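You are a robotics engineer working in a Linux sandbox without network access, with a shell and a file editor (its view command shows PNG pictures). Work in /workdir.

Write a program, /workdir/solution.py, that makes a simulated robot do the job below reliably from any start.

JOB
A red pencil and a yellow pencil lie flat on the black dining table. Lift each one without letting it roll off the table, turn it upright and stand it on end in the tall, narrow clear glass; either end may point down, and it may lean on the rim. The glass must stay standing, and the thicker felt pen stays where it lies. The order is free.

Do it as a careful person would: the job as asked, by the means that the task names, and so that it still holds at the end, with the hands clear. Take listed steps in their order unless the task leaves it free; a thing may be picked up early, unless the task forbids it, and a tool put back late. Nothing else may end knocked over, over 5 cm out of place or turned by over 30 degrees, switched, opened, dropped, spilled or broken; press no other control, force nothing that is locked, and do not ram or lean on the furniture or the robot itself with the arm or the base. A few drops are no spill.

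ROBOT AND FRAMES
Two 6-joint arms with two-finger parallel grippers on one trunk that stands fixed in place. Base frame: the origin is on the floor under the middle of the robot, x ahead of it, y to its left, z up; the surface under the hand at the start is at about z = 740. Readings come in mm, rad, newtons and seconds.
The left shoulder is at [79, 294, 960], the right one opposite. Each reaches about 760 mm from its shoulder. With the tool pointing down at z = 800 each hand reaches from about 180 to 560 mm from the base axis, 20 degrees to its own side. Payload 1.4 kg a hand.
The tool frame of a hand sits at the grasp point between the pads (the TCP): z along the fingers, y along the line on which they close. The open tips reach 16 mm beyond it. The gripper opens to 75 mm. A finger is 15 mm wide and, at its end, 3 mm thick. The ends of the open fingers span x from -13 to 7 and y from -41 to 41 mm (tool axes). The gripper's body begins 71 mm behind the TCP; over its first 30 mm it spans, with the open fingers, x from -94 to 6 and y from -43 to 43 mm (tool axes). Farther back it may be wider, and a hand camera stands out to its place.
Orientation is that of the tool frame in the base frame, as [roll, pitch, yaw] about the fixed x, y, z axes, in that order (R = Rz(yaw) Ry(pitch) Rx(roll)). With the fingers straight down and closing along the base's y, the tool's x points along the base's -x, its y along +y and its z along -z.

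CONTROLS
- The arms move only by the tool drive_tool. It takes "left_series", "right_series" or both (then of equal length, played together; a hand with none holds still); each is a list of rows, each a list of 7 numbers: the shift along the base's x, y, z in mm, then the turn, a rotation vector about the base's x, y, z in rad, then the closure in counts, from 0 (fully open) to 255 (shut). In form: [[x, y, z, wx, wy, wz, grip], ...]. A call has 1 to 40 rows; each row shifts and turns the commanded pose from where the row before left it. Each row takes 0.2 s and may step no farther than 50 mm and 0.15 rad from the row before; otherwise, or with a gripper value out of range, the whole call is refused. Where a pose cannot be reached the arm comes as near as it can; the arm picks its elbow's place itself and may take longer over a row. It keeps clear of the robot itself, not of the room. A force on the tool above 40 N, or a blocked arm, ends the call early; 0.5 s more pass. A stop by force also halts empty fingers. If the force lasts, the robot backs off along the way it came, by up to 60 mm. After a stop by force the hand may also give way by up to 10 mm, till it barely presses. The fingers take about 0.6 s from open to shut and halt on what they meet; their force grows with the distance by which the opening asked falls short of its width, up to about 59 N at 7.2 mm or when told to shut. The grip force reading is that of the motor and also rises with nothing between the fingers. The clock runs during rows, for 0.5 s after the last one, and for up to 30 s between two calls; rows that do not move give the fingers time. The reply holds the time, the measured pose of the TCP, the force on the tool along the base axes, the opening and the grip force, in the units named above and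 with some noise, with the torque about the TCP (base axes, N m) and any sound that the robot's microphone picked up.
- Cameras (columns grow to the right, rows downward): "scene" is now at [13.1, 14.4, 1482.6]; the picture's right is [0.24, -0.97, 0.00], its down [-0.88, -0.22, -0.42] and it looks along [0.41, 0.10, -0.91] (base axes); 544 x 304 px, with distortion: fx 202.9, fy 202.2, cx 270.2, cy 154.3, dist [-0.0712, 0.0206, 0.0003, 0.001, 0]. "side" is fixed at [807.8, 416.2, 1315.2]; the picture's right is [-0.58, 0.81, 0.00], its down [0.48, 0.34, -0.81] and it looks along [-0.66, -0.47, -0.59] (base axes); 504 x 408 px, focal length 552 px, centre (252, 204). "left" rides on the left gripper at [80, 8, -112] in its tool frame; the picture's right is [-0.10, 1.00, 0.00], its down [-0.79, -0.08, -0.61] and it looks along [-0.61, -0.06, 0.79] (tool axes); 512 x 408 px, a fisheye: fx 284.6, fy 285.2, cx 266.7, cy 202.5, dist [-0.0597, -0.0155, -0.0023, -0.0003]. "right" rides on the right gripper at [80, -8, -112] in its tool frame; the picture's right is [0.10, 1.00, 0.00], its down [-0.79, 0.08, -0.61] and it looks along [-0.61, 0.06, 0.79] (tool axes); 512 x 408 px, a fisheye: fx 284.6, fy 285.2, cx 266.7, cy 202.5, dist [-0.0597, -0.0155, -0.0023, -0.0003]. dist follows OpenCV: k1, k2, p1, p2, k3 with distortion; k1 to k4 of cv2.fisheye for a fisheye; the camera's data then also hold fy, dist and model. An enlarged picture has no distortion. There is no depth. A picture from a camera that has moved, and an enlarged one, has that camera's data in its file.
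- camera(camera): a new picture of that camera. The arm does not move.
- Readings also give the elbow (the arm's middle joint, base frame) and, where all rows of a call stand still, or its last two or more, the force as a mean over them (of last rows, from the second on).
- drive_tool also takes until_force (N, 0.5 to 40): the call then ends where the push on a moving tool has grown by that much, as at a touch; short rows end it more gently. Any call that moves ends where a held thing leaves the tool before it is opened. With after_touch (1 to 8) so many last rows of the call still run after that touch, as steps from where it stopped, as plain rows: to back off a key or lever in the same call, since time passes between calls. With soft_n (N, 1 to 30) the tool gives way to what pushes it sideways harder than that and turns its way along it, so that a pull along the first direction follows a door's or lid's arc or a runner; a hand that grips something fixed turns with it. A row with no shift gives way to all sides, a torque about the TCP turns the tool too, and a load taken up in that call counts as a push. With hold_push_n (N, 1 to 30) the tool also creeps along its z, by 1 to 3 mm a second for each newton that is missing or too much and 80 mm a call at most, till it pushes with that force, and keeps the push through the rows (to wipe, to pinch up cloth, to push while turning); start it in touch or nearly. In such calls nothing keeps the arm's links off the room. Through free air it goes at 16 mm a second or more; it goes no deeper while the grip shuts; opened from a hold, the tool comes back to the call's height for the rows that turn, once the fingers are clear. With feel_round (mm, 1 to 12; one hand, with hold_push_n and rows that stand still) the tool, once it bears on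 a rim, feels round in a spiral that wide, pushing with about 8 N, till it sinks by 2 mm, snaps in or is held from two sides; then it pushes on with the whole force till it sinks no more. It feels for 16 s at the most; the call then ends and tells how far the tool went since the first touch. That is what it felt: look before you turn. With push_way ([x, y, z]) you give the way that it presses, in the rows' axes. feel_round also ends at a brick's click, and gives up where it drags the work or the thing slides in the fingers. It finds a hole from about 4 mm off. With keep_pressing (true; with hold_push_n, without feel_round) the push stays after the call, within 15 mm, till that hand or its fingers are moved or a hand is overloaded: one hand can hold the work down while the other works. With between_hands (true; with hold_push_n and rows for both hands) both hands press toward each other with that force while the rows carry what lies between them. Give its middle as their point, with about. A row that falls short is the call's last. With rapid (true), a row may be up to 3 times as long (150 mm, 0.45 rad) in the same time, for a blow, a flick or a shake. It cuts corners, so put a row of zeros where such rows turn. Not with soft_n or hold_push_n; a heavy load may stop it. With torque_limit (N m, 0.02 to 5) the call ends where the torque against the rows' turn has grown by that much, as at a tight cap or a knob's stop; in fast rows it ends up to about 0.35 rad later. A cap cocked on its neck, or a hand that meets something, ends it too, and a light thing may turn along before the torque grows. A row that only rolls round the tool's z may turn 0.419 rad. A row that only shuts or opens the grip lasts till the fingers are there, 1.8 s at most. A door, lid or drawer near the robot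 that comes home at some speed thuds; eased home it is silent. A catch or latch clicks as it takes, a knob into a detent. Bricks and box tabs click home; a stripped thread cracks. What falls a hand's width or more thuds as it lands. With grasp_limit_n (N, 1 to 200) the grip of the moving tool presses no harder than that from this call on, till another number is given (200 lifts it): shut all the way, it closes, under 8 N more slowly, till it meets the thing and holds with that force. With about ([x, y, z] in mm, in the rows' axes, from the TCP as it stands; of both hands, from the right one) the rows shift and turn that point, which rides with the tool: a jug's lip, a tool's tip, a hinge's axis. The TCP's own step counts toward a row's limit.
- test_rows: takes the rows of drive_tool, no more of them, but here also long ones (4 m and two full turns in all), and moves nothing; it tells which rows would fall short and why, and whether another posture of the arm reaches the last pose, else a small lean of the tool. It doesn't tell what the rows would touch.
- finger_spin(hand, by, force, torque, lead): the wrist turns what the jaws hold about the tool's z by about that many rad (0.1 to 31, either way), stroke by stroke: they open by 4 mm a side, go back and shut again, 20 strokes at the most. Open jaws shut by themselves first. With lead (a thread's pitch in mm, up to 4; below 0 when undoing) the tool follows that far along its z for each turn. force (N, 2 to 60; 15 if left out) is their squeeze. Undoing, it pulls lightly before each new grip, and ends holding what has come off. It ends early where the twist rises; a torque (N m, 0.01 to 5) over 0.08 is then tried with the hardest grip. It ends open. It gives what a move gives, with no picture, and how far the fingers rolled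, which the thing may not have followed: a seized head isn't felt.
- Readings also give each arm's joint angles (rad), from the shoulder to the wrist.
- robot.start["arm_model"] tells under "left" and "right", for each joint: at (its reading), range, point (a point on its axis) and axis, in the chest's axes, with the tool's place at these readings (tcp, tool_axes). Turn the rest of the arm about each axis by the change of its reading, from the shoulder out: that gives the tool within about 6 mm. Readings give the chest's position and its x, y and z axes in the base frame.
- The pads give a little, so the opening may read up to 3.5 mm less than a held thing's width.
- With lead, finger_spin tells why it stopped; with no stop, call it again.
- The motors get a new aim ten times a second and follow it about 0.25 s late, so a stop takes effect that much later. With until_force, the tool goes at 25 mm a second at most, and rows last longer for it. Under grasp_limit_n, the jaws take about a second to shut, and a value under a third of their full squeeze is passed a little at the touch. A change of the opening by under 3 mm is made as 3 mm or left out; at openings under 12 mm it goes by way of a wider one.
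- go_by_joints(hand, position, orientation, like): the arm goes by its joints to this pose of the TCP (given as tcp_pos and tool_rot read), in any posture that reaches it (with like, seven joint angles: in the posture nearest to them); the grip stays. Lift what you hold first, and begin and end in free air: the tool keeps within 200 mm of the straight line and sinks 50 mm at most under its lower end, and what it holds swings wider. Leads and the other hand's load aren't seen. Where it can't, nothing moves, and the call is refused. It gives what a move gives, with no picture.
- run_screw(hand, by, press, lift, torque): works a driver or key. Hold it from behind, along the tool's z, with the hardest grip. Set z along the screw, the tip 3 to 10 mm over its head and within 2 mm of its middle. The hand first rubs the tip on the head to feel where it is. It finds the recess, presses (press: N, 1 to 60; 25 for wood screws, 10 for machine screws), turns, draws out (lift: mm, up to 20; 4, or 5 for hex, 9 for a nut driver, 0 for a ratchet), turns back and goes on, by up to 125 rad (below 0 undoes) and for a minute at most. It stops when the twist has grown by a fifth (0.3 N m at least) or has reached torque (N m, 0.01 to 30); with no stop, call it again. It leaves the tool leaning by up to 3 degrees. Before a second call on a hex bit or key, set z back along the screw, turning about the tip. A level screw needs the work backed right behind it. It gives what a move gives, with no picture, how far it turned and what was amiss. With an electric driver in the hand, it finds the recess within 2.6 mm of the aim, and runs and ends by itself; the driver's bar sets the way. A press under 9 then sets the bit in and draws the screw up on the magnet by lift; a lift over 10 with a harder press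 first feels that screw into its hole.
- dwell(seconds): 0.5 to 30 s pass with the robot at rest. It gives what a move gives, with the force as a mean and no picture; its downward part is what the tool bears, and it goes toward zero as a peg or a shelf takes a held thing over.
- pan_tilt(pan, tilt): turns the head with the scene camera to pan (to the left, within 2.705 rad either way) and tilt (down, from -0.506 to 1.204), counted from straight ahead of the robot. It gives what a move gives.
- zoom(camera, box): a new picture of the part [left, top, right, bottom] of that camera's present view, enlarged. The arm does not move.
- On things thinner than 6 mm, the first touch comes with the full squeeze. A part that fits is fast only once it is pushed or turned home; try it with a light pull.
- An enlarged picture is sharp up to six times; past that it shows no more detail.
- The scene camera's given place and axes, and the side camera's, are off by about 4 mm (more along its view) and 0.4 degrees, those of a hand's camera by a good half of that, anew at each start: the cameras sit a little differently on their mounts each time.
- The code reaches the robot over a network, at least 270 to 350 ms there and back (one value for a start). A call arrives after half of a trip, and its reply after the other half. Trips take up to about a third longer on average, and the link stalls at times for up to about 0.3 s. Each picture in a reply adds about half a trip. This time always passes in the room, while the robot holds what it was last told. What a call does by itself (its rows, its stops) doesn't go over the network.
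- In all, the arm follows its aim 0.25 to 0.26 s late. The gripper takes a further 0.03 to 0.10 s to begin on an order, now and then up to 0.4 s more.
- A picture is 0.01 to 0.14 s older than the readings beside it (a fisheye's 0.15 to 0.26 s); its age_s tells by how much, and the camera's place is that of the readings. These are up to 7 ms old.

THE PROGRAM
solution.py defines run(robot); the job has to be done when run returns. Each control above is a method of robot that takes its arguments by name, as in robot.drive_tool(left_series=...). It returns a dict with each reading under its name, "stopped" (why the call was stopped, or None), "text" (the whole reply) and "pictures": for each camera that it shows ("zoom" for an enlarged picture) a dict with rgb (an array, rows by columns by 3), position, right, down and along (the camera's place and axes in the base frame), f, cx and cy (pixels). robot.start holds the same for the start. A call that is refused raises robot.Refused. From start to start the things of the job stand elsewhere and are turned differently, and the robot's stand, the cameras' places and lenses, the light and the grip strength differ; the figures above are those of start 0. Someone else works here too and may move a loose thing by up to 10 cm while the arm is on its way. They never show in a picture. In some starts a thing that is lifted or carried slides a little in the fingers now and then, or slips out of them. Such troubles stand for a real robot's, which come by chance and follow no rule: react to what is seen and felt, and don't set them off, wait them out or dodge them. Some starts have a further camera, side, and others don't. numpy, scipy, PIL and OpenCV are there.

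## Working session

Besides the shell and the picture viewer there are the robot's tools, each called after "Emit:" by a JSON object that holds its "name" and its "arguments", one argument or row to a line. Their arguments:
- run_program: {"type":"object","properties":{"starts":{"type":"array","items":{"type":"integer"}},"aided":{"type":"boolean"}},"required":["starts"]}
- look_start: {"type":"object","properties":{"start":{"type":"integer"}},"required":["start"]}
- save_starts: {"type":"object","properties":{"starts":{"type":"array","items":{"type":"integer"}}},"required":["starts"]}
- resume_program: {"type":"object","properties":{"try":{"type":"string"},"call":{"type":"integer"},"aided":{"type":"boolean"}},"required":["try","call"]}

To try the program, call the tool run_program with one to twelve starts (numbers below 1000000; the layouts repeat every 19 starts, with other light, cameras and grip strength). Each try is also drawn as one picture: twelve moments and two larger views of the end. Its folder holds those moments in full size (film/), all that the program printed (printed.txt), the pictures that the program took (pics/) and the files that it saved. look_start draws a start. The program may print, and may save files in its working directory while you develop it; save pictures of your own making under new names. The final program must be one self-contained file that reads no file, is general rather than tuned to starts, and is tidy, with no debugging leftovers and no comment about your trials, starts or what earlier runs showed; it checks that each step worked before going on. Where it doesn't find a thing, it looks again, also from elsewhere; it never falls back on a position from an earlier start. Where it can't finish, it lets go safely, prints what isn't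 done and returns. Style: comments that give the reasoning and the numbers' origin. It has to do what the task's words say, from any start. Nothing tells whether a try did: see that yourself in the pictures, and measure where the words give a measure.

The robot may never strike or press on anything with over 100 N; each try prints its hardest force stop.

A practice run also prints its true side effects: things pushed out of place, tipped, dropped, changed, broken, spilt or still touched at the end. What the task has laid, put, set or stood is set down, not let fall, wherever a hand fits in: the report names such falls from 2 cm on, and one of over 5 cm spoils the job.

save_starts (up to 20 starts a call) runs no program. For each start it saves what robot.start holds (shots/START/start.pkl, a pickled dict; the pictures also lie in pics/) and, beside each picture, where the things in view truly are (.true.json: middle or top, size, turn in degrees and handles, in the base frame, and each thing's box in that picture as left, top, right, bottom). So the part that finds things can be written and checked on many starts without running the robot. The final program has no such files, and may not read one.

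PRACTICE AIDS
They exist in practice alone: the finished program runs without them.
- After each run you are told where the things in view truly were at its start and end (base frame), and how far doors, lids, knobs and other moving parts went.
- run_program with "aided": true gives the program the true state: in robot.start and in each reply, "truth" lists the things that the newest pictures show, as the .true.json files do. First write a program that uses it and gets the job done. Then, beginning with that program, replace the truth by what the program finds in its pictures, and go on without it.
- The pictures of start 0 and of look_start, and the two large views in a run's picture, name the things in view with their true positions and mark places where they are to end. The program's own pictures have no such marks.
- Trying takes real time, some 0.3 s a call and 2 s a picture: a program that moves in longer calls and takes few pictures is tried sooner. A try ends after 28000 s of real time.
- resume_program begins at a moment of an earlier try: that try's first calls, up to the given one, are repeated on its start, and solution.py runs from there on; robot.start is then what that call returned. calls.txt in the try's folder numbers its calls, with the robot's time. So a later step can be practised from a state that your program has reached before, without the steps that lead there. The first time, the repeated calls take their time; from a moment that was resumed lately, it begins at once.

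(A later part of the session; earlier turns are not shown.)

View /workdir/runs/022_start307/film.png

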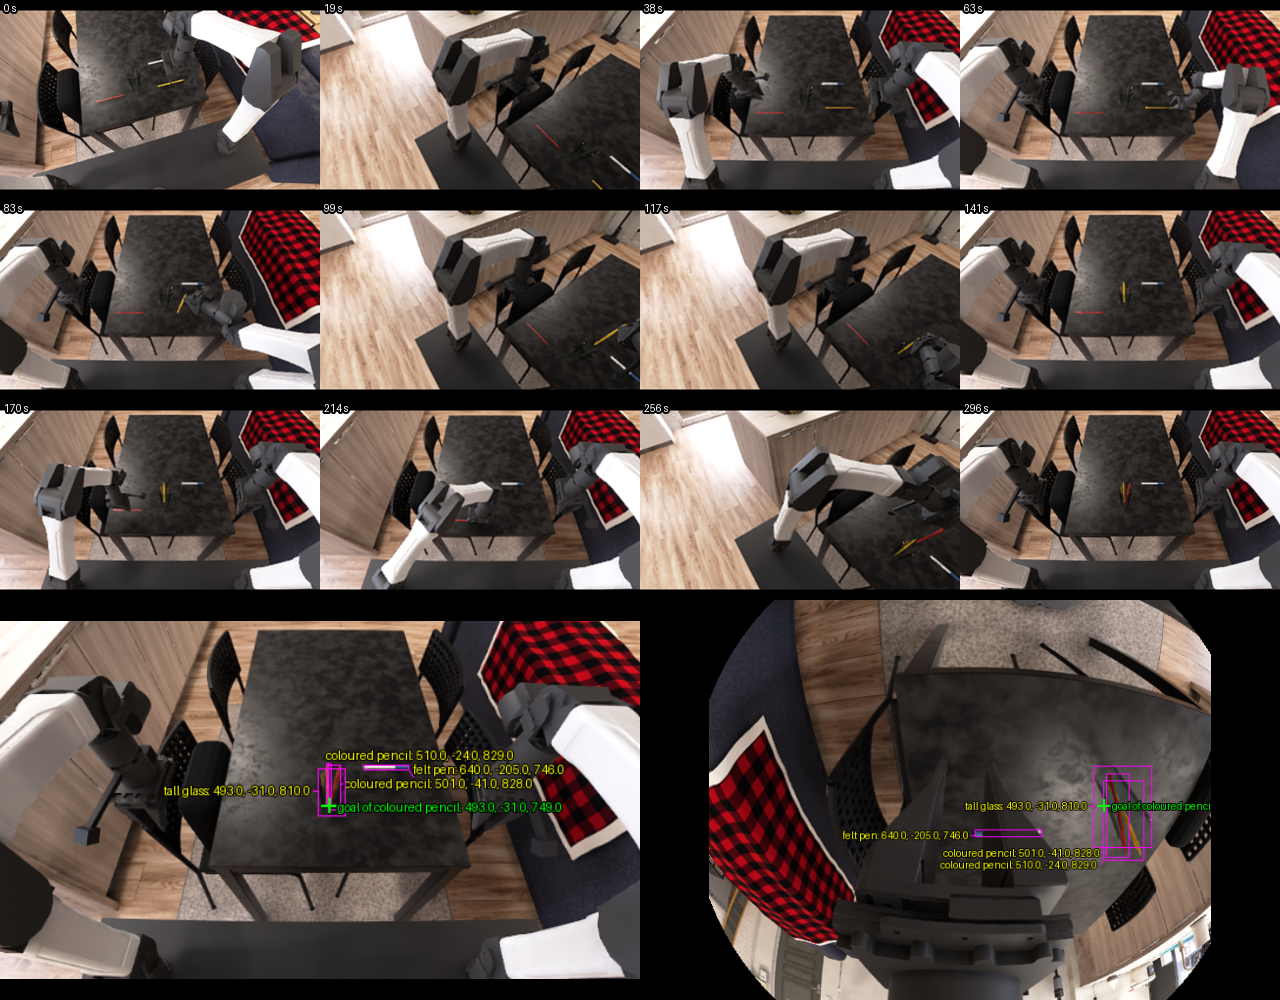

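```bash
cd /workdir; for s in 300 301 302 303 304 305 306 307 308 309 310 311; do echo "== $s: $(cat runs/022_start$s/printed.txt | tr '\n' '|')"; done; ls runs/022_start307; cat runs/022_start307/calls.txt | cut -c1-170
```

```text
== 300: Both pencils stand in the glass.|
== 301: Both pencils stand in the glass.|
== 302: Both pencils stand in the glass.|
== 303: red pencil: it is no longer where it was|Both pencils stand in the glass.|
== 304: yellow pencil: it is no longer where it was|Both pencils stand in the glass.|
== 305: Both pencils stand in the glass.|
== 306: Both pencils stand in the glass.|
== 307: red pencil: it is no longer where it was|Both pencils stand in the glass.|
== 308: yellow pencil: it is no longer where it was|Both pencils stand in the glass.|
== 309: Both pencils stand in the glass.|
== 310: Both pencils stand in the glass.|
== 311: Both pencils stand in the glass.|
calls.txt
film
film.png
pics
printed.txt
solution.py
1 0.9 s drive_tool
2 2.7 s drive_tool
3 3.8 s go_by_joints
4 4.8 s drive_tool
5 6.4 s drive_tool
6 7.4 s go_by_joints
7 9.0 s pan_tilt
8 9.3 s zoom
9 9.9 s zoom
10 12.2 s pan_tilt
11 12.5 s zoom
12 15.3 s pan_tilt
13 15.6 s zoom
14 16.2 s zoom
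15 19.0 s pan_tilt
16 19.3 s zoom
17 19.9 s zoom
18 22.7 s pan_tilt
19 23.0 s zoom
20 25.2 s pan_tilt
21 25.5 s zoom
22 26.0 s zoom
23 26.6 s zoom
24 27.9 s test_rows
25 32.2 s drive_tool
26 32.5 s camera
27 34.5 s drive_tool
28 34.8 s camera
29 36.6 s drive_tool
30 38.0 s drive_tool
31 41.8 s drive_tool
32 42.8 s go_by_joints
33 44.7 s pan_tilt
34 45.0 s zoom
35 47.8 s pan_tilt
36 48.1 s zoom
37 50.4 s pan_tilt
38 50.7 s zoom
39 51.2 s zoom
40 51.7 s zoom
41 53.3 s test_rows
42 57.5 s drive_tool
43 57.8 s camera
44 60.0 s drive_tool
45 60.3 s camera
46 61.9 s drive_tool
47 63.1 s drive_tool
48 64.3 s drive_tool
49 65.6 s drive_tool
50 66.8 s drive_tool
51 68.0 s drive_tool
52 69.2 s drive_tool
53 70.5 s drive_tool
54 71.5 s drive_tool
55 71.8 s camera
56 74.4 s drive_tool
57 76.4 s drive_tool
58 83.4 s drive_tool
59 85.4 s pan_tilt
60 85.7 s zoom
61 88.5 s pan_tilt
62 88.8 s zoom
63 91.0 s drive_tool
64 93.5 s drive_tool
65 95.1 s drive_tool
66 95.4 s zoom
67 98.2 s pan_tilt
68 98.5 s zoom
69 100.5 s drive_tool
70 102.1 s drive_tool
71 103.7 s drive_tool
72 104.0 s zoom
73 106.8 s pan_tilt
74 107.0 s zoom
75 108.9 s drive_tool
76 110.5 s drive_tool
77 112.1 s drive_tool
78 113.7 s drive_tool
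79 114.1 s zoom
80 116.9 s pan_tilt
81 117.2 s zoom
82 119.0 s drive_tool
83 120.5 s drive_tool
84 122.3 s drive_tool
85 124.9 s drive_tool
86 126.2 s drive_tool
87 129.2 s drive_tool
88 130.2 s go_by_joints
89 130.5 s zoom
90 133.3 s pan_tilt
91 133.6 s zoom
92 135.9 s pan_tilt
93 136.2 s zoom
94 136.7 s zoom
95 140.5 s test_rows
96 142.5 s test_rows
97 144.4 s test_rows
98 146.7 s test_rows
99 147.1 s test_rows
100 151.3 s drive_tool
101 151.6 s camera
102 153.6 s drive_tool
103 153.9 s camera
104 155.5 s drive_tool
105 156.7 s drive_tool
106 158.0 s drive_tool
107 159.2 s drive_tool
108 160.4 s drive_tool
109 161.6 s drive_tool
110 162.9 s drive_tool
111 164.1 s drive_tool
112 165.1 s drive_tool
113 165.4 s camera
114 168.2 s drive_tool
115 170.3 s drive_tool
116 172.1 s drive_tool
117 173.6 s drive_tool
118 175.0 s drive_tool
119 176.2 s drive_tool
120 177.5 s drive_tool
121 178.7 s drive_tool
122 179.9 s drive_tool
123 181.1 s drive_tool
124 182.3 s drive_tool
125 183.4 s drive_tool
126 185.4 s drive_tool
127 187.0 s drive_tool
128 190.7 s drive_tool
129 191.7 s go_by_joints
130 193.7 s pan_tilt
131 194.0 s zoom
132 196.8 s pan_tilt
133 197.1 s zoom
134 199.3 s pan_tilt
135 199.6 s zoom
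136 200.1 s zoom
137 202.2 s test_rows
138 202.6 s test_rows
139 203.0 s test_rows
140 203.4 s test_rows
141 203.8 s test_rows
142 208.0 s drive_tool
143 208.3 s camera
144 210.3 s drive_tool
145 210.7 s camera
146 212.3 s drive_tool
147 213.5 s drive_tool
148 214.8 s drive_tool
149 216.0 s drive_tool
150 217.2 s drive_tool
151 218.4 s drive_tool
152 219.5 s drive_tool
153 219.8 s camera
154 222.4 s drive_tool
155 223.8 s drive_tool
156 225.1 s drive_tool
157 226.3 s drive_tool
158 227.5 s drive_tool
159 228.8 s drive_tool
160 229.8 s drive_tool
161 230.1 s camera
162 232.9 s drive_tool
163 236.0 s drive_tool
164 241.0 s drive_tool
165 242.9 s pan_tilt
166 243.2 s zoom
167 246.0 s pan_tilt
168 246.3 s zoom
169 248.9 s drive_tool
170 251.3 s drive_tool
171 253.1 s drive_tool
172 253.4 s zoom
173 256.2 s pan_tilt
174 256.5 s zoom
175 258.4 s drive_tool
176 260.0 s drive_tool
177 261.6 s drive_tool
178 263.2 s drive_tool
179 263.6 s zoom
180 266.3 s pan_tilt
181 266.6 s zoom
182 268.5 s drive_tool
183 270.1 s drive_tool
184 271.7 s drive_tool
185 273.4 s drive_tool
186 273.7 s zoom
187 276.4 s pan_tilt
188 276.7 s zoom
189 278.4 s drive_tool
190 279.8 s drive_tool
191 281.7 s drive_tool
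192 284.3 s drive_tool
193 285.5 s drive_tool
194 289.1 s drive_tool
195 290.1 s go_by_joints
196 290.4 s zoom
197 293.2 s pan_tilt
198 293.5 s zoom
199 295.8 s pan_tilt
200 296.1 s zoom
```

```bash
cd /workdir; sed -n 760,1400p solution.py
```

```text
        for foot, mouth in choices:
            rod = Rod(foot + FLOOR_Z * UP, unit(mouth - foot + (RIM_Z - FLOOR_Z) * UP))
            axes = tool_axes(-rod.way, facing)
            room = min(FLOOR_R - np.hypot(*foot[:2]), RIM_R - 3 - np.hypot(*mouth[:2])) - RADIUS
            # Where the fingers would come within 5 of the rim, they stop that much higher.
            fingers = rod.at(LENGTH - stub) + (FINGERTIPS - PINCH) @ axes.T
            over_rim = np.abs(np.hypot(fingers[:, 0], fingers[:, 1]) - RIM_R) < 3
            rise = max(RIM_Z + BEAD + 5 - fingers[over_rim, 2].min(), 0.0)
            if other is None:
                room = min(room, foot @ away)    # the room that is left to the second
            else:
                # The pencil comes straight down, so it sweeps from the plumb line to its lean.
                s = np.arange(0, LENGTH, 8.0)
                swept = np.vstack([rod.at(s), rod.start + np.outer(s, UP)])
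                room = min(room, other.distance(swept + glass).min() - 2 * RADIUS + 1)
                # The other's top stands higher than the fingers and must stay 6 from them.
                tops = other.at(np.array([0.85, 0.92, 1]) * LENGTH) - glass
                aside = np.linalg.norm(fingers[:, None, :2] - tops[:, :2], axis=2).min(1)
                under = fingers[aside < RADIUS + 6, 2]
                rise = max(rise, tops[-1, 2] + 5 - under.min(initial=np.inf))
            # Leaning away from the hand, it falls clear of the fingers.
            score = min(room, 8) - 0.5 * rise + 15 * rod.way @ facing - abs(swing - swings[0]) * 3
            if best is None or score > best.score:
                best = Stand(rod.start + rise * UP, axes, score)
    return best


@dataclass
class Grasp:
    """A way to take a lying pencil."""
    colour: str
    hand: str
    end: str        # the end that lies behind the fingers
    rod: Rod        # from that end
    stub: float     # from that end to the pinch
    lift: float     # how high the pencil is raised before it is carried off
    lean: float     # of the fingers about the pencil, pointing away from the robot
    slant: float    # between the fingers and the pencil

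    def pinch_pose(self, rod=None):
        rod = rod or self.rod
        axes = tool_axes(rod.way, np.array([self.lean, 0, -1]), self.slant)
        return pinching(rod.at(self.stub), axes)

    def approach(self, rod=None):
        """The empty hand's way: across at 110 or more, above all but the glass, then down."""
        pose = self.pinch_pose(rod)
        return [park_pose(self.hand), raised(pose, max(self.lift, 110)), pose]


@dataclass
class Upend(Grasp):
    """A grasp close to one end, to turn the pencil upright beside the glass."""
    swing: float    # see facing_glass

    def carry(self, glass):
        """Up a little, then round and upright, with the free end kept low: a slip falls short."""
        facing = facing_glass(glass, self.hand, self.swing)
        # Bearings from 0 to 2 pi make the pencil swing by the robot's side, as the wrist can.
        first, last = bearing(self.rod.way) % (2 * np.pi), bearing(-facing) % (2 * np.pi)
        poses = [raised(self.pinch_pose(), self.lift)]
        for share in np.linspace(0.1, 1, 10):
            out, pitch = heading(first + share * (last - first)), share * np.pi / 2
            way = np.cos(pitch) * out - np.sin(pitch) * UP
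            middle = (1 - share) * self.rod.at(LENGTH / 2) + share * (glass - BESIDE * facing)
            tip = middle + LENGTH / 2 * way
            tip[2] = max(LYING_Z + self.lift, TABLE + share * (BESIDE_Z - TABLE))
            axes = tool_axes(way, -np.sin(pitch) * out - np.cos(pitch) * UP)
            poses.append(pinching(tip - (LENGTH - self.stub) * way, axes))
        return poses


@dataclass
class Shift(Grasp):
    """A grasp anywhere along a pencil, to lay it where there is room to take it by an end."""
    goal: Rod

    def carry(self, glass):
        return [raised(self.pinch_pose(rod), self.lift) for rod in (self.rod, self.goal)]


class Obstacles:
    """What a hand has to keep clear of while it takes the pencil that lies along `rod`."""

    def __init__(self, glass, top, overview, rod):
        self.glass, self.top, self.overview = glass, top, overview
        clutter = overview.clutter()
        self.others = cKDTree(clutter[rod.distance(clutter - 6 * UP) > RADIUS + 4])

    def room_to_glass(self, points):
        """The least distance from points to the glass, or to the pencil that sticks out of it."""
        radius = np.interp(points[:, 2], [TABLE, RIM_Z, RIM_Z + 30],
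                           [FOOT_R, RIM_R + BEAD, RIM_R + 8])
        aside = np.linalg.norm((points - self.glass)[:, :2], axis=1) - radius
        above = points[:, 2] - self.top
        return np.where(above > 0, np.hypot(aside.clip(0), above), aside).min()

    def free_places(self, rod):
        """Rods crosswise on the table with 25 of free space round them, the nearest first.

        They lie as far out to a side as lets the hand take their outer end; see `cost`.
        """
        way = heading(np.copysign(np.pi / 2, rod.way[1]))
        sides = self.overview.right + LENGTH / 2 + 85, self.overview.left - LENGTH / 2 - 85
        middles = np.array(list(product(np.arange(self.overview.near + 90, 510, 30), sides,
                                        [LYING_Z])))
        for middle in sorted(middles, key=lambda m: np.linalg.norm(m - rod.at(LENGTH / 2))):
            place = Rod(middle - LENGTH / 2 * way, way)
            points = place.at(np.linspace(0, LENGTH, 17))
            if min(self.room_to_glass(points), self.others.query(points)[0].min()) > 25:
                yield place

    def cost(self, grasp):
        """What speaks against a grasp, about 1 for a slight drawback; infinite if it collides."""
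        carry = poses_along(grasp.carry(self.glass))
        poses = poses_along(grasp.approach()) + carry
        if isinstance(grasp, Shift):
            poses += poses_along(grasp.approach(grasp.goal))
        hands = np.array([tcp + HAND @ axes.T for tcp, axes in poses])

        along = grasp.rod.way @ grasp.pinch_pose()[1]

        def doubt(axes):
            """The readings' error grows to 15 as the wrist turns the pencil upright."""
            return 15 * abs((axes @ along)[2])

        room = min(self.room_to_glass(hand) - doubt(axes) for hand, (_, axes) in zip(hands, poses))
        # A pencil that lies close to the glass only has to come no closer.
        s = np.linspace(0, LENGTH, 17)
        allowance = max(20 - self.room_to_glass(grasp.rod.at(s)), 0)
        for tcp, axes in carry:
            pencil = tcp + (PINCH + np.outer(s - grasp.stub, along)) @ axes.T
            room = min(room, self.room_to_glass(pencil) + allowance - doubt(axes))

        # Beside the table, chairs and a bag on one rise up to 55 above its top, from 20 beyond
        # its edge on; the gripper's body, which reaches 100 behind the pinch, would rest on them.
        low = hands[hands[..., 2] < TABLE + 55]
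        overhang = max(low[:, 1].max() - self.overview.left, self.overview.right - low[:, 1].min())
        finger_room = self.others.query(low, distance_upper_bound=10)[0].min()
        if room < 5 or finger_room < 1.5 or overhang > 20:
            return np.inf
        return ((max(28 - room, 0) / 5)**2 + (max(9 - finger_room, 0) / 2)**2
                + (max(overhang - 10, 0) / 5)**2)


def from_end(rod, end):
    """A pencil's rod, which runs from its blunt end, as it runs from the given end."""
    return rod if end == "blunt" else rod.reversed()


def ranked(options, most=np.inf):
    """From pairs of cost and grasp, the grasps that cost less than `most`, the cheapest first."""
    return [grasp for cost, grasp in sorted(options, key=lambda pair: pair[0]) if cost < most]


def other_end(end):
    return "sharp" if end == "blunt" else "blunt"


class Held:
    """A pencil in the fingers, in the tool frame as the readings give it.

    This takes up both the readings' error and any slide of the pencil.
    """

    def __init__(self, grasp):
        self.grasp = grasp
        self.local = Rod(PINCH - grasp.stub * ALONG, ALONG)
        self.measured = False

    def rod(self, pose):
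        return Rod(pose[0] + pose[1] @ self.local.start, pose[1] @ self.local.way)

    def tip(self, pose):
        return self.rod(pose).at(LENGTH)

    def seen_at(self, rod, pose):
        self.local = Rod((rod.start - pose[0]) @ pose[1], rod.way @ pose[1])
        self.measured = True

    def pose_for(self, tip, axes):
        """The reading with the pencil's lower end at `tip` and the tool truly at `axes`."""
        error = Rotation.align_vectors([self.local.way], [ALONG])[0].as_matrix()
        read = axes @ error.T
        return tip - read @ self.local.at(LENGTH), read


# --------------------------------------------------------------------------------------- job

class Job:
    # Head poses for the table: the first shows all of it, the others are for a second look.
    OVERVIEWS = ((0.0, 1.0), (0.5, 0.95), (-0.5, 0.95), (0.0, 0.75))
    # See facing_glass. The first suits most places; the others are for a far or a near glass.
    SWINGS = tuple(np.radians([60, 45, 80]))
    # Over the felt pen, over the things beside the table, and over the glass.
    LIFTS = (40, 110, 190)
    LEANS = (0.0, 0.14)     # 8 degrees let the hand reach 35 farther
    # A pencil that is only to be laid elsewhere may be held anywhere and at any slant.
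    STUBS = (85, 110, 135, 25)
    SLANTS = tuple(np.radians([90, 70, 110]))
    FAIR = 8    # a grasp that costs more is tried only if the pencil cannot be laid elsewhere

    def __init__(self, robot):
        self.rig = Rig(robot)
        self.glass = None       # the point under the glass's axis at z = 0
        self.heads = None       # the two head poses for measuring near the glass
        self.standing = {}      # the pencils in the glass, as rods from the floor up
        self.failed = []        # grasps that turned out awkward

    def do(self):
        """Look, take the next step and clear the view, until no pencil is left on the table."""
        for hand in HANDS:
            self.rig.park(hand, TRAVEL_Z)
        self.calibrate()
        for round_ in range(ROUNDS + 1):
            overview, lying = self.take_stock()
            grasp = self.choose_grasp(overview, lying) if round_ < ROUNDS else None
            if grasp is None:
                break
            try:
                self.pick(grasp)
                if isinstance(grasp, Shift):
                    grasp.rod = grasp.goal
                    self.let_go(grasp)
                    self.failed.clear()
                else:
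                    self.stand(Held(grasp))
            except Setback as setback:
                print(f"{grasp.colour} pencil: {setback}")
                if isinstance(setback, Awkward):
                    self.failed.append(grasp)
                self.let_go(grasp)
            # Near the glass the hand has to clear it; elsewhere it leaves the way it came.
            near_glass = np.hypot(*(self.rig.aim[grasp.hand][0] - self.glass)[:2]) < 150
            self.rig.park(grasp.hand, TRAVEL_Z if near_glass else grasp.approach()[1][0][2])

    # ------------------------------------------------------------------------------- looking

    def overviews(self):
        x0, x1, y0, y1 = Overview.AREA
        area = np.array(list(product((x0 + 50, x1), (y0 + 100, y1 - 100), [TABLE])))
        for head in self.OVERVIEWS:
            yield Overview(self.rig.look(head, area))

    def find_glass(self):
        """Search the table for the glass; returns the overview that showed it."""
        for overview in self.overviews():
            for guess in overview.glass_guesses():
                view = self.rig.look(self.rig.head, column(guess, 55, TABLE, RIM_Z))
                place, score = fit_glass(view, guess, 28)
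                # The glass scores 0.6 to 0.9, less with pencils in it; the bare table under 0.3.
                if score > 0.42:
                    self.glass = place
                    sides = [facing_glass(place, hand, self.SWINGS[0]) for hand in HANDS]
                    self.heads = self.rig.widest_pair(np.vstack(
                        [column(place, 36, TABLE, FLOOR_Z + LENGTH + HOVER + 100)]
                        + [column(place - BESIDE * side, 15, BESIDE_Z - 20, BESIDE_Z + 110)
                           for side in sides]))
                    return overview
        raise Setback("no standing glass is to be seen")

    def follow_glass(self, views, reach=14):
        """Bring the glass's place up to date; False if it is no longer about there."""
        (a, score_a), (b, score_b) = (fit_glass(view, self.glass, reach) for view in views)
        if min(score_a, score_b) < 0.3 or np.linalg.norm(a - b) > 3:
            return False
        self.glass = (a + b) / 2
        return True

    def look_at_glass(self):
        return self.rig.look_twice(self.heads, column(self.glass, 50, TABLE, FLOOR_Z + LENGTH))

    def regain_glass(self):
        """Find a glass that has been moved; returns two views of it."""
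        self.find_glass()
        views = self.look_at_glass()
        if not self.follow_glass(views):
            raise Setback("the views of the glass do not agree")
        return views

    def calibrate(self):
        """Find the head camera's mount error; both views must then agree on the glass's place."""
        for radius in (170, 120, 220):
            self.rig.mount = np.zeros(6)
            views = [self.find_glass().view]
            views += self.rig.look_twice(self.heads, column(self.glass, radius, TABLE, TABLE))
            self.rig.mount = fit_mount(views, self.glass)
            if self.follow_glass(self.look_at_glass(), reach=25):
                return
        raise Setback("the views of the glass do not agree")

    def in_glass(self, views, colour):
        """The pencil's rod from its foot, if it runs from the glass's floor through the mouth."""
        rod = trace_upright(views, Rod(self.glass + FLOOR_Z * UP, UP), colour, 30)
        if rod is None:
            return None
        foot, mouth = rod.at_height(FLOOR_Z), rod.at_height(RIM_Z)
        off = [np.hypot(*(point - self.glass)[:2]) for point in (foot, mouth)]
        return Rod(foot, rod.way) if off[0] < FLOOR_R + 4 and off[1] < RIM_R + 4 else None

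    def on_table(self, overview, colour):
        """The lying pencil's rod from its blunt end, checked in an enlarged picture."""
        for guess in overview.pencil_guesses(colour):
            if guess.distance(self.glass + LYING_Z * UP) < FOOT_R - 3:
                continue    # nothing lies there: that is a pencil in the glass, seen from above
            ends = guess.at(np.array([-10, LENGTH + 10]))
            view = self.rig.look(self.rig.head,
                                 np.vstack([column(end, 25, TABLE, TABLE) for end in ends]))
< truncated lines 309-352 >
...-------------------------- planning

    def drawbacks(self, grasp):
        """What speaks against a grasp apart from obstacles, on the scale of Obstacles.cost."""
        reaches_across = HANDS[grasp.hand] * (grasp.rod.at(LENGTH / 2) - self.glass)[1] < 0
        failures = sum((old.colour, old.hand, old.end, old.rod.distance(grasp.rod.start) < 30)
                       == (grasp.colour, grasp.hand, grasp.end, True) for old in self.failed)
        return 3 * reaches_across + 4 * failures + grasp.lift / 50 + 15 * grasp.lean

    def stance(self, colour, hand, swing, stub):
        return choose_stand(self.glass, hand, [swing], stub, self.other(colour))

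    def upends(self, colour, rod, obstacles):
        """The ways to stand a pencil that lies along a rod, each with its cost."""
        for hand, end, swing in product(HANDS, STUB, self.SWINGS):
            stand = self.stance(colour, hand, swing, STUB[end])
            cramped = (8 - stand.score) / 2 + 3 * abs(swing - self.SWINGS[0])
            for lift, lean in product(self.LIFTS, self.LEANS):
                grasp = Upend(colour, hand, end, from_end(rod, end), STUB[end], lift, lean, SLANT,
                              swing)
                yield obstacles.cost(grasp) + self.drawbacks(grasp) + cramped, grasp

    def shifts(self, colour, rod, obstacles):
        """Ways to lay a pencil where a fair grasp gets at it, the best hold on it first."""
        def fair(goal):
            return any(map(self.in_reach, ranked(self.upends(colour, goal, obstacles), self.FAIR)))

        def rated(grasps):
            return ranked((obstacles.cost(g) + self.drawbacks(g), g) for g in grasps)

        goals = list(islice(filter(fair, obstacles.free_places(rod)), 3))
        holds = (Shift(colour, hand, end, from_end(rod, end), *rest, goal=from_end(rod, end))
                 for hand, end, *rest
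                 in product(HANDS, STUB, self.STUBS, self.LIFTS, self.LEANS, self.SLANTS))
        for hold in filter(self.in_reach, rated(holds)):
            yield from rated(replace(hold, goal=from_end(goal, end))
                             for goal in goals for end in STUB)

    def in_reach(self, grasp):
        """Whether the arm reaches the whole way, with some to spare for the readings' error."""
        _, above, pose = grasp.approach()
        way = [above, turned(pose, 0.06), turned(pose, -0.06), *grasp.carry(self.glass)]
        if isinstance(grasp, Shift):
            way += grasp.approach(grasp.goal)[::-1]
        else:
            stand = self.stance(grasp.colour, grasp.hand, grasp.swing, grasp.stub)
            low = Held(grasp).pose_for(self.glass + stand.foot - 10 * UP, stand.axes)
            way += [raised(low, self.top() + CROSS + 25 - stand.foot[2]), low]
        return self.rig.reaches(grasp.hand, way)

    def choose_grasp(self, overview, lying):
        """The best grasp that stands a pencil, or else one that makes room for such a grasp."""
        cases = [(colour, rod, Obstacles(self.glass, self.top(), overview, rod))
                 for colour, rod in lying.items()]
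        upends = [option for case in cases for option in self.upends(*case)]
        fair = ranked(upends, self.FAIR)
        grasps = chain(fair, *(self.shifts(*case) for case in cases), ranked(upends)[len(fair):])
        grasp = next(filter(self.in_reach, grasps), None)
        if grasp is None and lying:
            print("No hand gets at what still lies on the table with room to spare.")
        return grasp

    # ------------------------------------------------------------------------------- picking

    def sight_lying(self, grasp, z=LYING_Z):
        """Update the grasp's rod from the hand's camera, which shares the hand's error."""
        view = self.rig.hand_view(grasp.hand)
        guess = Rod(np.r_[grasp.rod.start[:2], z], grasp.rod.way)
        rod, length = trace_lying(view, guess, grasp.colour, 30, z)
        if length < 40:
            raise Setback("it is no longer where it was")
        # Only one end shows: the one behind the fingers, unless that lies under the gripper.
        if grasp.stub < LENGTH / 4:
            start = rod.at(overshoot(view, rod.start, rod.way, grasp.end))
        else:
            length -= overshoot(view, rod.at(length), rod.way, other_end(grasp.end))
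            start = rod.at(length - LENGTH)
        # The readings' error makes it seem up to 15 and 7 degrees off; beyond that it has moved.
        rod = Rod(np.r_[start[:2], LYING_Z], rod.way)
        if (np.linalg.norm(rod.at(grasp.stub) - grasp.rod.at(grasp.stub)) > 24
                or angle_between(rod.way, guess.way) > 0.2):
            raise Setback("it is no longer where it was")
        grasp.rod = rod

    def touch_table(self, hand, pose):
        """Step down by 3 until the fingertips rest on the table, as they would at a pose."""
        rig = self.rig
        rig.steer(hand, raised(pose, 12))
        heights = []
        for _ in range(12):
            heights.append(rig.pose(hand)[0][2] - pose[0][2])
            # The readings put the table within 6 of its place. Two steps that make no headway
            # press with about 5 N, and the fingers would drag; most of that is taken back.
            if len(heights) > 2 and heights[-3] - heights[-1] < 2:
                if heights[-1] < 9:
                    rig.drive(hand, [raised(rig.aim[hand], 3)], wait=0)
                    return
                if len(heights) > 5 and heights[-6] - heights[-1] < 4:
                    break
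            rig.drive(hand, [raised(rig.aim[hand], -3)])
        raise Awkward("the fingers do not get down to the table")

    def pick(self, grasp):
        """Take the pencil and carry it off, with looks at 70 and 28 and before the fingers shut."""
        rig, hand = self.rig, grasp.hand
        _, above, pose = grasp.approach()
        rig.drive(hand, [above, raised(pose, 70)], grip=OPEN)
        self.sight_lying(grasp)
        rig.steer(hand, raised(grasp.pinch_pose(), 28))
        self.sight_lying(grasp)
        for _ in range(4):
            self.touch_table(hand, grasp.pinch_pose())
            # With the fingertips on the table, the pinch is at the pencil's height.
            tcp, axes = rig.pose(hand)
            pinch = tcp + axes @ PINCH
            self.sight_lying(grasp, pinch[2])
            off = pinch - grasp.rod.at(grasp.stub)
            # The open fingers leave 8 on each side of the pencil.
            if (abs(off @ grasp.rod.way) < (3 if isinstance(grasp, Upend) else 8)
                    and abs(np.cross(off, grasp.rod.way)[2]) < 5):
                break
            rig.drive(hand, [raised(rig.aim[hand], 60), raised(grasp.pinch_pose(), 28)], stride=15)
        else:
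            raise Awkward("the fingers do not come down beside it")
        rig.drive(hand, [], grip=SHUT, wait=5, grasp_limit_n=SQUEEZE)
        if not rig.holds(hand):
            raise Awkward("the fingers have missed it")
        grasp.stub += off @ grasp.rod.way
        carry = grasp.carry(self.glass)
        rig.drive(hand, carry[:1], stride=12)
        self.check_grip(hand)
        rig.drive(hand, carry[1:], stride=20)
        self.check_grip(hand)

    def check_grip(self, hand):
        if not self.rig.holds(hand):
            raise Setback("it has slipped out of the fingers")

    def lay_down(self, grasp):
        """Take a held pencil back the way it came and lay it along the grasp's rod."""
        rig, hand = self.rig, grasp.hand
        aim, carry = rig.aim[hand], grasp.carry(self.glass)
        if np.hypot(*(aim[0] - self.glass)[:2]) < 70:
            # It may be in the glass: out upward first.
            height = self.top() + CROSS + LENGTH - grasp.stub
            rig.drive(hand, [raised(pose, height - pose[0][2]) for pose in (aim, carry[-1])],
                      stride=15)
        # The hand has got as far as the pose that is most like its own in slant and heading.
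        last = np.argmin([np.linalg.norm(step_between(aim, pose)[3:]) for pose in carry])
        rig.drive(hand, carry[last::-1] + [raised(grasp.pinch_pose(), 28)], stride=15)
        self.touch_table(hand, grasp.pinch_pose())

    def let_go(self, grasp):
        """Open the fingers safely: a pencil that they still hold is laid down first."""
        rig, hand = self.rig, grasp.hand
        for _ in range(3):
            try:
                if rig.holds(hand):
                    self.lay_down(grasp)
                rig.drive(hand, [], grip=OPEN, wait=3)
                return
            except Setback as setback:
                print(f"{hand} hand, letting go: {setback}")
        rig.drive(hand, [], grip=OPEN, wait=3)

    # ------------------------------------------------------------------------------ standing

    def sight_held(self, held, reach):
        """Look at the held pencil and the glass; returns the two views and the pencil's rod."""
        hand, colour = held.grasp.hand, held.grasp.colour
        guess = held.rod(self.rig.pose(hand))
        span = [column(point, reach / 2, point[2] - reach / 2, point[2])
                for point in guess.at(np.array([20, LENGTH]))]
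        views = self.rig.look_twice(
            self.heads, np.vstack([column(self.glass, 40, TABLE, RIM_Z + 25), *span]))
        rod = trace_upright(views, guess, colour, reach)
        end = rod and lower_end(views, rod, colour, other_end(held.grasp.end))
        if end is not None:
            return views, Rod(rod.at(end - LENGTH), rod.way)
        return views, rod if held.measured else None

    def rise(self, held, height):
        """Lift the pencil straight up until its lower end is that far above the glass."""
        rig, hand = self.rig, held.grasp.hand
        lacking = self.top() + height - held.tip(rig.aim[hand])[2]
        rig.drive(hand, [raised(rig.aim[hand], max(lacking, 0))], stride=20, wait=0)

    def hover(self, held):
        """Bring the pencil over its place in the glass, checked by sight; returns the stance."""
        rig, hand, colour = self.rig, held.grasp.hand, held.grasp.colour
        swings = held.grasp.swing + np.radians([0, -12, 15, 30])
        stand = None
        for _ in range(6):
            views, rod = self.sight_held(held, 50)
            pose = rig.pose(hand)
            if rod is not None:
                held.seen_at(rod, pose)
            # The readings explain up to 7 degrees; with more, the fingers' own slant is unknown.
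            if angle_between(held.local.way, ALONG) > np.radians(13):
                raise Setback("it has turned in the fingers")
            if not self.follow_glass(views):
                # Someone has moved the glass: rise clear of it, wherever it is, and search.
                self.rise(held, CROSS + 20)
                views, pose, stand = self.regain_glass(), rig.pose(hand), None
            if rod is None:
                # Something may hide it, or lie behind it in its own colour: show it higher up.
                rig.drive(hand, [raised(rig.aim[hand], 25)])
                self.check_grip(hand)
                continue
            if stand is None:
                # Chosen once, as near ties would keep the hand going to and fro.
                for name in self.standing:
                    self.standing[name] = self.in_glass(views, name) or self.standing[name]
                stand = choose_stand(self.glass, hand, swings, held.grasp.stub, self.other(colour))
            above = self.glass + np.r_[stand.foot[:2], self.top() + HOVER]
            target = held.pose_for(above, stand.axes)
            # The mouth leaves at least 12 round the pencil, and the way down corrects the rest.
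            if (np.linalg.norm((held.tip(pose) - above)[:2]) < 7
                    and np.linalg.norm(step_between(pose, target)[3:]) < 0.15):
                return stand
            self.rise(held, CROSS)
            rig.drive(hand, [raised(target, CROSS - HOVER)], stride=20)
            rig.steer(hand, target)
            self.check_grip(hand)
        raise Awkward("it cannot be lined up with the glass")

    def lower(self, held, stand, z):
        """Lower the pencil's end to within 2 of a height; False if something holds it up."""
        rig, hand = self.rig, held.grasp.hand
        for _ in range(10):
            top = held.tip(rig.pose(hand))[2]
            if top < z + 2:
                return True
            level = top + (z - top) / np.ceil((top - z) / 20)
            rig.steer(hand, held.pose_for(self.glass + np.r_[stand.foot[:2], level], stand.axes),
                      stride=8)
            self.check_grip(hand)
            if rig.lag(hand) > 13:
                break
        return False

    def insert(self, held, stand):
        """Lower the pencil onto the floor of the glass, with two looks on the way."""
        rig, hand = self.rig, held.grasp.hand
        for z in (RIM_Z - 25, stand.foot[2] + 28):
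            if not self.lower(held, stand, z):
                return False
            views, rod = self.sight_held(held, 20)
            # The glass has to be seen round the pencil's end; later the fingers may hide it.
            if not self.follow_glass(views, reach=6) and z > RIM_Z - 50:
                return False
            if rod is None:
                continue    # the other pencil may hide it; the last measure holds within 3
            guess = held.rod(rig.pose(hand))
            slide = (rod.at(LENGTH) - guess.at(LENGTH)) @ guess.way
            offs = {s: rod.at(s) - guess.at(s + slide) for s in (0, LENGTH)}
            if np.linalg.norm(offs[LENGTH]) > 10 or slide < -10:
                return False
            # Inside the glass one look is not trusted with more than 3 sideways.
            start, tip = (guess.at(s + slide) + limited(off, 3) for s, off in offs.items())
            held.seen_at(Rod(tip, unit(start - tip)).reversed(), rig.pose(hand))
        # The last step is short, as the pencil may meet the floor a little early.
        self.lower(held, stand, stand.foot[2] + 10)
        self.lower(held, stand, stand.foot[2])
        return held.tip(rig.pose(hand))[2] < stand.foot[2] + 8

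    def stand(self, held):
        rig, hand = self.rig, held.grasp.hand
        for _ in range(3):
            if self.insert(held, self.hover(held)):
                break
            self.rise(held, CROSS)
        else:
            raise Awkward("it does not go down into the glass")
        # The pencil sinks against the rim, and the fingers leave it along their own length.
        rig.drive(hand, [], grip=LOOSE, wait=4)
        tcp, axes = rig.aim[hand]
        rig.drive(hand, [(tcp - 55 * axes[:, 2] + 15 * UP, axes)], stride=8)


def run(robot):
    job = Job(robot)
    try:
        job.do()
    except Setback as setback:
        print(f"Cannot go on: {setback}.")
    for colour in job.missing():
        print(f"Not done: the {colour} pencil is not seen standing in the glass.")
    if not job.missing():
        print("Both pencils stand in the glass.")
```

Emit:
{"name": "run_program", "arguments": {
  "starts": [312,313,314,315,316,317,318,4711,52003,130007,600011,987654]
}}

```text
start 312: the program ran to its end; ended at 217 s after 140 calls; force stops 0; side effects: none; picture: runs/023_start312/film.png
truly, at the start (base frame, mm): coloured pencil middle [370.0, 165.0, 744.0], turned -90.0 degrees; tall glass top [444.0, 21.0, 749.0], turned 92.0 degrees; coloured pencil middle [370.0, -175.0, 744.0], turned -90.0 degrees; tall glass middle [444.0, 21.0, 810.0], turned 92.0 degrees; felt pen middle [540.0, -155.0, 746.0], turned -90.0 degrees; backpack middle [500.0, 389.0, 622.0]
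truly, at the end (base frame, mm): coloured pencil middle [461.0, 16.0, 829.0], turned 164.0 degrees; tall glass top [444.0, 21.0, 749.0], turned 92.0 degrees; coloured pencil middle [452.0, 28.0, 827.0], turned 37.0 degrees; tall glass middle [444.0, 21.0, 810.0], turned 92.0 degrees; felt pen middle [540.0, -155.0, 746.0], turned -90.0 degrees; backpack middle [500.0, 389.0, 622.0]
Both pencils stand in the glass.

start 313: the program ran to its end; ended at 259 s after 166 calls; force stops 0; side effects: none; picture: runs/023_start313/film.png
truly, at the start (base frame, mm): coloured pencil middle [420.0, 115.0, 744.0], turned -90.0 degrees; tall glass top [478.0, -33.0, 749.0], turned 3.0 degrees; coloured pencil middle [420.0, -225.0, 744.0], turned -90.0 degrees; tall glass middle [478.0, -33.0, 810.0], turned 3.0 degrees; felt pen middle [590.0, -205.0, 746.0], turned -90.0 degrees
truly, at the end (base frame, mm): coloured pencil middle [493.0, -40.0, 829.0], turned 158.0 degrees; tall glass top [478.0, -33.0, 749.0], turned 3.0 degrees; coloured pencil middle [487.0, -24.0, 828.0], turned 14.0 degrees; tall glass middle [478.0, -33.0, 810.0], turned 3.0 degrees; felt pen middle [590.0, -205.0, 746.0], turned -90.0 degrees
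yellow pencil: stopped in row 5 (right hand): the held thing left the tool
Both pencils stand in the glass.

start 314: the program ran to its end; ended at 354 s after 221 calls; force stops 0; side effects: none; picture: runs/023_start314/film.png
truly, at the start (base frame, mm): coloured pencil middle [470.0, 165.0, 744.0], turned -90.0 degrees; tall glass top [512.0, 19.0, 749.0], turned -88.0 degrees; coloured pencil middle [470.0, -175.0, 744.0], turned -90.0 degrees; tall glass middle [512.0, 19.0, 810.0], turned -88.0 degrees; felt pen middle [640.0, -155.0, 746.0], turned -90.0 degrees
truly, at the end (base frame, mm): coloured pencil middle [514.0, 5.0, 828.0], turned 115.0 degrees; tall glass top [512.0, 19.0, 749.0], turned -88.0 degrees; coloured pencil middle [531.0, 22.0, 829.0], turned -8.0 degrees; tall glass middle [512.0, 19.0, 810.0], turned -88.0 degrees; felt pen middle [640.0, -155.0, 746.0], turned -90.0 degrees
red pencil: it is no longer where it was
yellow pencil: stopped in row 5 (right hand): the held thing left the tool
Both pencils stand in the glass.

start 315: the program ran to its end; ended at 275 s after 171 calls; force stops 0; side effects: none; picture: runs/023_start315/film.png
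truly, at the start (base frame, mm): coloured pencil middle [420.0, 165.0, 744.0], turned -90.0 degrees; tall glass top [486.0, 18.0, 749.0], turned -89.0 degrees; coloured pencil middle [420.0, -175.0, 744.0], turned -90.0 degrees; tall glass middle [486.0, 18.0, 810.0], turned -89.0 degrees; felt pen middle [590.0, -155.0, 746.0], turned -90.0 degrees
truly, at the end (base frame, mm): coloured pencil middle [491.0, 8.0, 827.0], turned 134.0 degrees; tall glass top [486.0, 18.0, 749.0], turned -89.0 degrees; coloured pencil middle [504.0, 21.0, 829.0], turned 13.0 degrees; tall glass middle [486.0, 18.0, 810.0], turned -89.0 degrees; felt pen middle [590.0, -155.0, 746.0], turned -90.0 degrees
red pencil: stopped in row 5 (left hand): the held thing left the tool
Both pencils stand in the glass.

start 316: the program ran to its end; ended at 213 s after 143 calls; force stops 0; side effects: none; picture: runs/023_start316/film.png
truly, at the start (base frame, mm): coloured pencil middle [420.0, 215.0, 744.0], turned -90.0 degrees; tall glass top [567.0, 72.0, 749.0], turned -90.0 degrees; coloured pencil middle [420.0, -125.0, 744.0], turned -90.0 degrees; tall glass middle [567.0, 72.0, 810.0], turned -90.0 degrees; felt pen middle [590.0, -105.0, 746.0], turned -90.0 degrees; backpack middle [550.0, 439.0, 622.0]
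truly, at the end (base frame, mm): coloured pencil middle [575.0, 63.0, 827.0], turned 155.0 degrees; tall glass top [567.0, 72.0, 749.0], turned -90.0 degrees; coloured pencil middle [581.0, 83.0, 829.0], turned -138.0 degrees; tall glass middle [567.0, 72.0, 810.0], turned -90.0 degrees; felt pen middle [590.0, -105.0, 746.0], turned -90.0 degrees
Both pencils stand in the glass.

start 317: the program ran to its end; ended at 226 s after 146 calls; force stops 0; side effects: none; picture: runs/023_start317/film.png
truly, at the start (base frame, mm): coloured pencil middle [420.0, 165.0, 744.0], turned -90.0 degrees; tall glass top [562.0, 19.0, 749.0], turned -176.0 degrees; coloured pencil middle [420.0, -175.0, 744.0], turned -90.0 degrees; tall glass middle [562.0, 19.0, 810.0], turned -176.0 degrees; felt pen middle [590.0, -155.0, 746.0], turned -90.0 degrees
truly, at the end (base frame, mm): coloured pencil middle [569.0, 9.0, 827.0], turned 151.0 degrees; tall glass top [562.0, 19.0, 749.0], turned -177.0 degrees; coloured pencil middle [577.0, 27.0, 829.0], turned -151.0 degrees; felt pen middle [590.0, -155.0, 746.0], turned -90.0 degrees; tall glass middle [562.0, 19.0, 810.0], turned -177.0 degrees
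yellow pencil: it is no longer where it was
Both pencils stand in the glass.

start 318: the program ran to its end; ended at 217 s after 140 calls; force stops 0; side effects: none; picture: runs/023_start318/film.png
truly, at the start (base frame, mm): coloured pencil middle [420.0, 165.0, 744.0], turned -90.0 degrees; tall glass top [432.0, 21.0, 749.0], turned -177.0 degrees; coloured pencil middle [420.0, -175.0, 744.0], turned -90.0 degrees; tall glass middle [432.0, 21.0, 810.0], turned -177.0 degrees; felt pen middle [590.0, -155.0, 746.0], turned -90.0 degrees
truly, at the end (base frame, mm): coloured pencil middle [449.0, 16.0, 829.0], turned 170.0 degrees; tall glass top [432.0, 21.0, 749.0], turned -177.0 degrees; coloured pencil middle [442.0, 25.0, 828.0], turned -2.0 degrees; tall glass middle [432.0, 21.0, 810.0], turned -177.0 degrees; felt pen middle [590.0, -155.0, 746.0], turned -90.0 degrees
Both pencils stand in the glass.

start 4711: the program ran to its end; ended at 258 s after 165 calls; force stops 0; side effects: none; picture: runs/023_start4711/film.png
truly, at the start (base frame, mm): coloured pencil middle [420.0, 165.0, 744.0], turned -90.0 degrees; tall glass top [490.0, -5.0, 749.0], turned -90.0 degrees; coloured pencil middle [420.0, -175.0, 744.0], turned -90.0 degrees; tall glass middle [490.0, -5.0, 810.0], turned -90.0 degrees; felt pen middle [590.0, -155.0, 746.0], turned -90.0 degrees; backpack middle [550.0, 389.0, 622.0]
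truly, at the end (base frame, mm): coloured pencil middle [505.0, -12.0, 829.0], turned 156.0 degrees; tall glass top [490.0, -5.0, 749.0], turned -90.0 degrees; coloured pencil middle [499.0, 3.0, 828.0], turned 7.0 degrees; tall glass middle [490.0, -5.0, 810.0], turned -90.0 degrees; felt pen middle [590.0, -155.0, 746.0], turned -90.0 degrees
yellow pencil: stopped in row 10 (right hand): the held thing left the tool
Both pencils stand in the glass.

start 52003: the program ran to its end; ended at 248 s after 159 calls; force stops 0; side effects: none; picture: runs/023_start52003/film.png
truly, at the start (base frame, mm): coloured pencil middle [370.0, 215.0, 744.0], turned -90.0 degrees; tall glass top [411.0, 73.0, 749.0], turned 3.0 degrees; coloured pencil middle [370.0, -125.0, 744.0], turned -90.0 degrees; tall glass middle [411.0, 73.0, 810.0], turned 3.0 degrees; felt pen middle [540.0, -105.0, 746.0], turned -90.0 degrees; backpack middle [500.0, 439.0, 622.0]
truly, at the end (base frame, mm): coloured pencil middle [428.0, 68.0, 829.0], turned 160.0 degrees; tall glass top [411.0, 73.0, 749.0], turned 2.0 degrees; coloured pencil middle [413.0, 89.0, 829.0], turned 52.0 degrees; tall glass middle [411.0, 73.0, 810.0], turned 2.0 degrees; felt pen middle [540.0, -105.0, 746.0], turned -90.0 degrees
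yellow pencil: stopped in row 6 (right hand): the held thing left the tool
Both pencils stand in the glass.

start 130007: the program ran to its end; ended at 207 s after 131 calls; force stops 0; side effects: none; picture: runs/023_start130007/film.png
truly, at the start (base frame, mm): coloured pencil middle [420.0, 115.0, 744.0], turned -90.0 degrees; tall glass top [478.0, -33.0, 749.0], turned 3.0 degrees; coloured pencil middle [420.0, -225.0, 744.0], turned -90.0 degrees; tall glass middle [478.0, -33.0, 810.0], turned 3.0 degrees; felt pen middle [590.0, -205.0, 746.0], turned -90.0 degrees; backpack middle [550.0, 339.0, 622.0]
truly, at the end (base frame, mm): coloured pencil middle [494.0, -39.0, 829.0], turned 163.0 degrees; tall glass top [478.0, -33.0, 749.0], turned 3.0 degrees; coloured pencil middle [490.0, -26.0, 828.0], turned 8.0 degrees; tall glass middle [478.0, -33.0, 810.0], turned 3.0 degrees; felt pen middle [590.0, -205.0, 746.0], turned -90.0 degrees
Both pencils stand in the glass.

start 600011: the program ran to its end; ended at 206 s after 129 calls; force stops 0; side effects: none; picture: runs/023_start600011/film.png
truly, at the start (base frame, mm): coloured pencil middle [470.0, 165.0, 744.0], turned -90.0 degrees; tall glass top [512.0, 19.0, 749.0], turned -88.0 degrees; coloured pencil middle [470.0, -175.0, 744.0], turned -90.0 degrees; tall glass middle [512.0, 19.0, 810.0], turned -88.0 degrees; felt pen middle [640.0, -155.0, 746.0], turned -90.0 degrees
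truly, at the end (base frame, mm): coloured pencil middle [527.0, 12.0, 829.0], turned 152.0 degrees; tall glass top [512.0, 19.0, 749.0], turned -87.0 degrees; coloured pencil middle [521.0, 31.0, 828.0], turned 24.0 degrees; tall glass middle [512.0, 19.0, 810.0], turned -87.0 degrees; felt pen middle [640.0, -155.0, 746.0], turned -90.0 degrees
Both pencils stand in the glass.

start 987654: the program ran to its end; ended at 349 s after 235 calls; force stops 0; side effects: none; picture: runs/023_start987654/film.png
truly, at the start (base frame, mm): coloured pencil middle [470.0, 165.0, 744.0], turned -90.0 degrees; tall glass top [540.0, -5.0, 749.0], turned -90.0 degrees; coloured pencil middle [470.0, -175.0, 744.0], turned -90.0 degrees; tall glass middle [540.0, -5.0, 810.0], turned -90.0 degrees; felt pen middle [640.0, -155.0, 746.0], turned -90.0 degrees
truly, at the end (base frame, mm): coloured pencil middle [556.0, -13.0, 829.0], turned 154.0 degrees; tall glass top [540.0, -5.0, 749.0], turned -90.0 degrees; coloured pencil middle [545.0, 9.0, 829.0], turned 43.0 degrees; tall glass middle [540.0, -5.0, 810.0], turned -90.0 degrees; felt pen middle [640.0, -155.0, 746.0], turned -90.0 degrees
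yellow pencil: stopped in row 5 (right hand): the held thing left the tool
yellow pencil: stopped in row 5 (right hand): the held thing left the tool
Both pencils stand in the glass.
```

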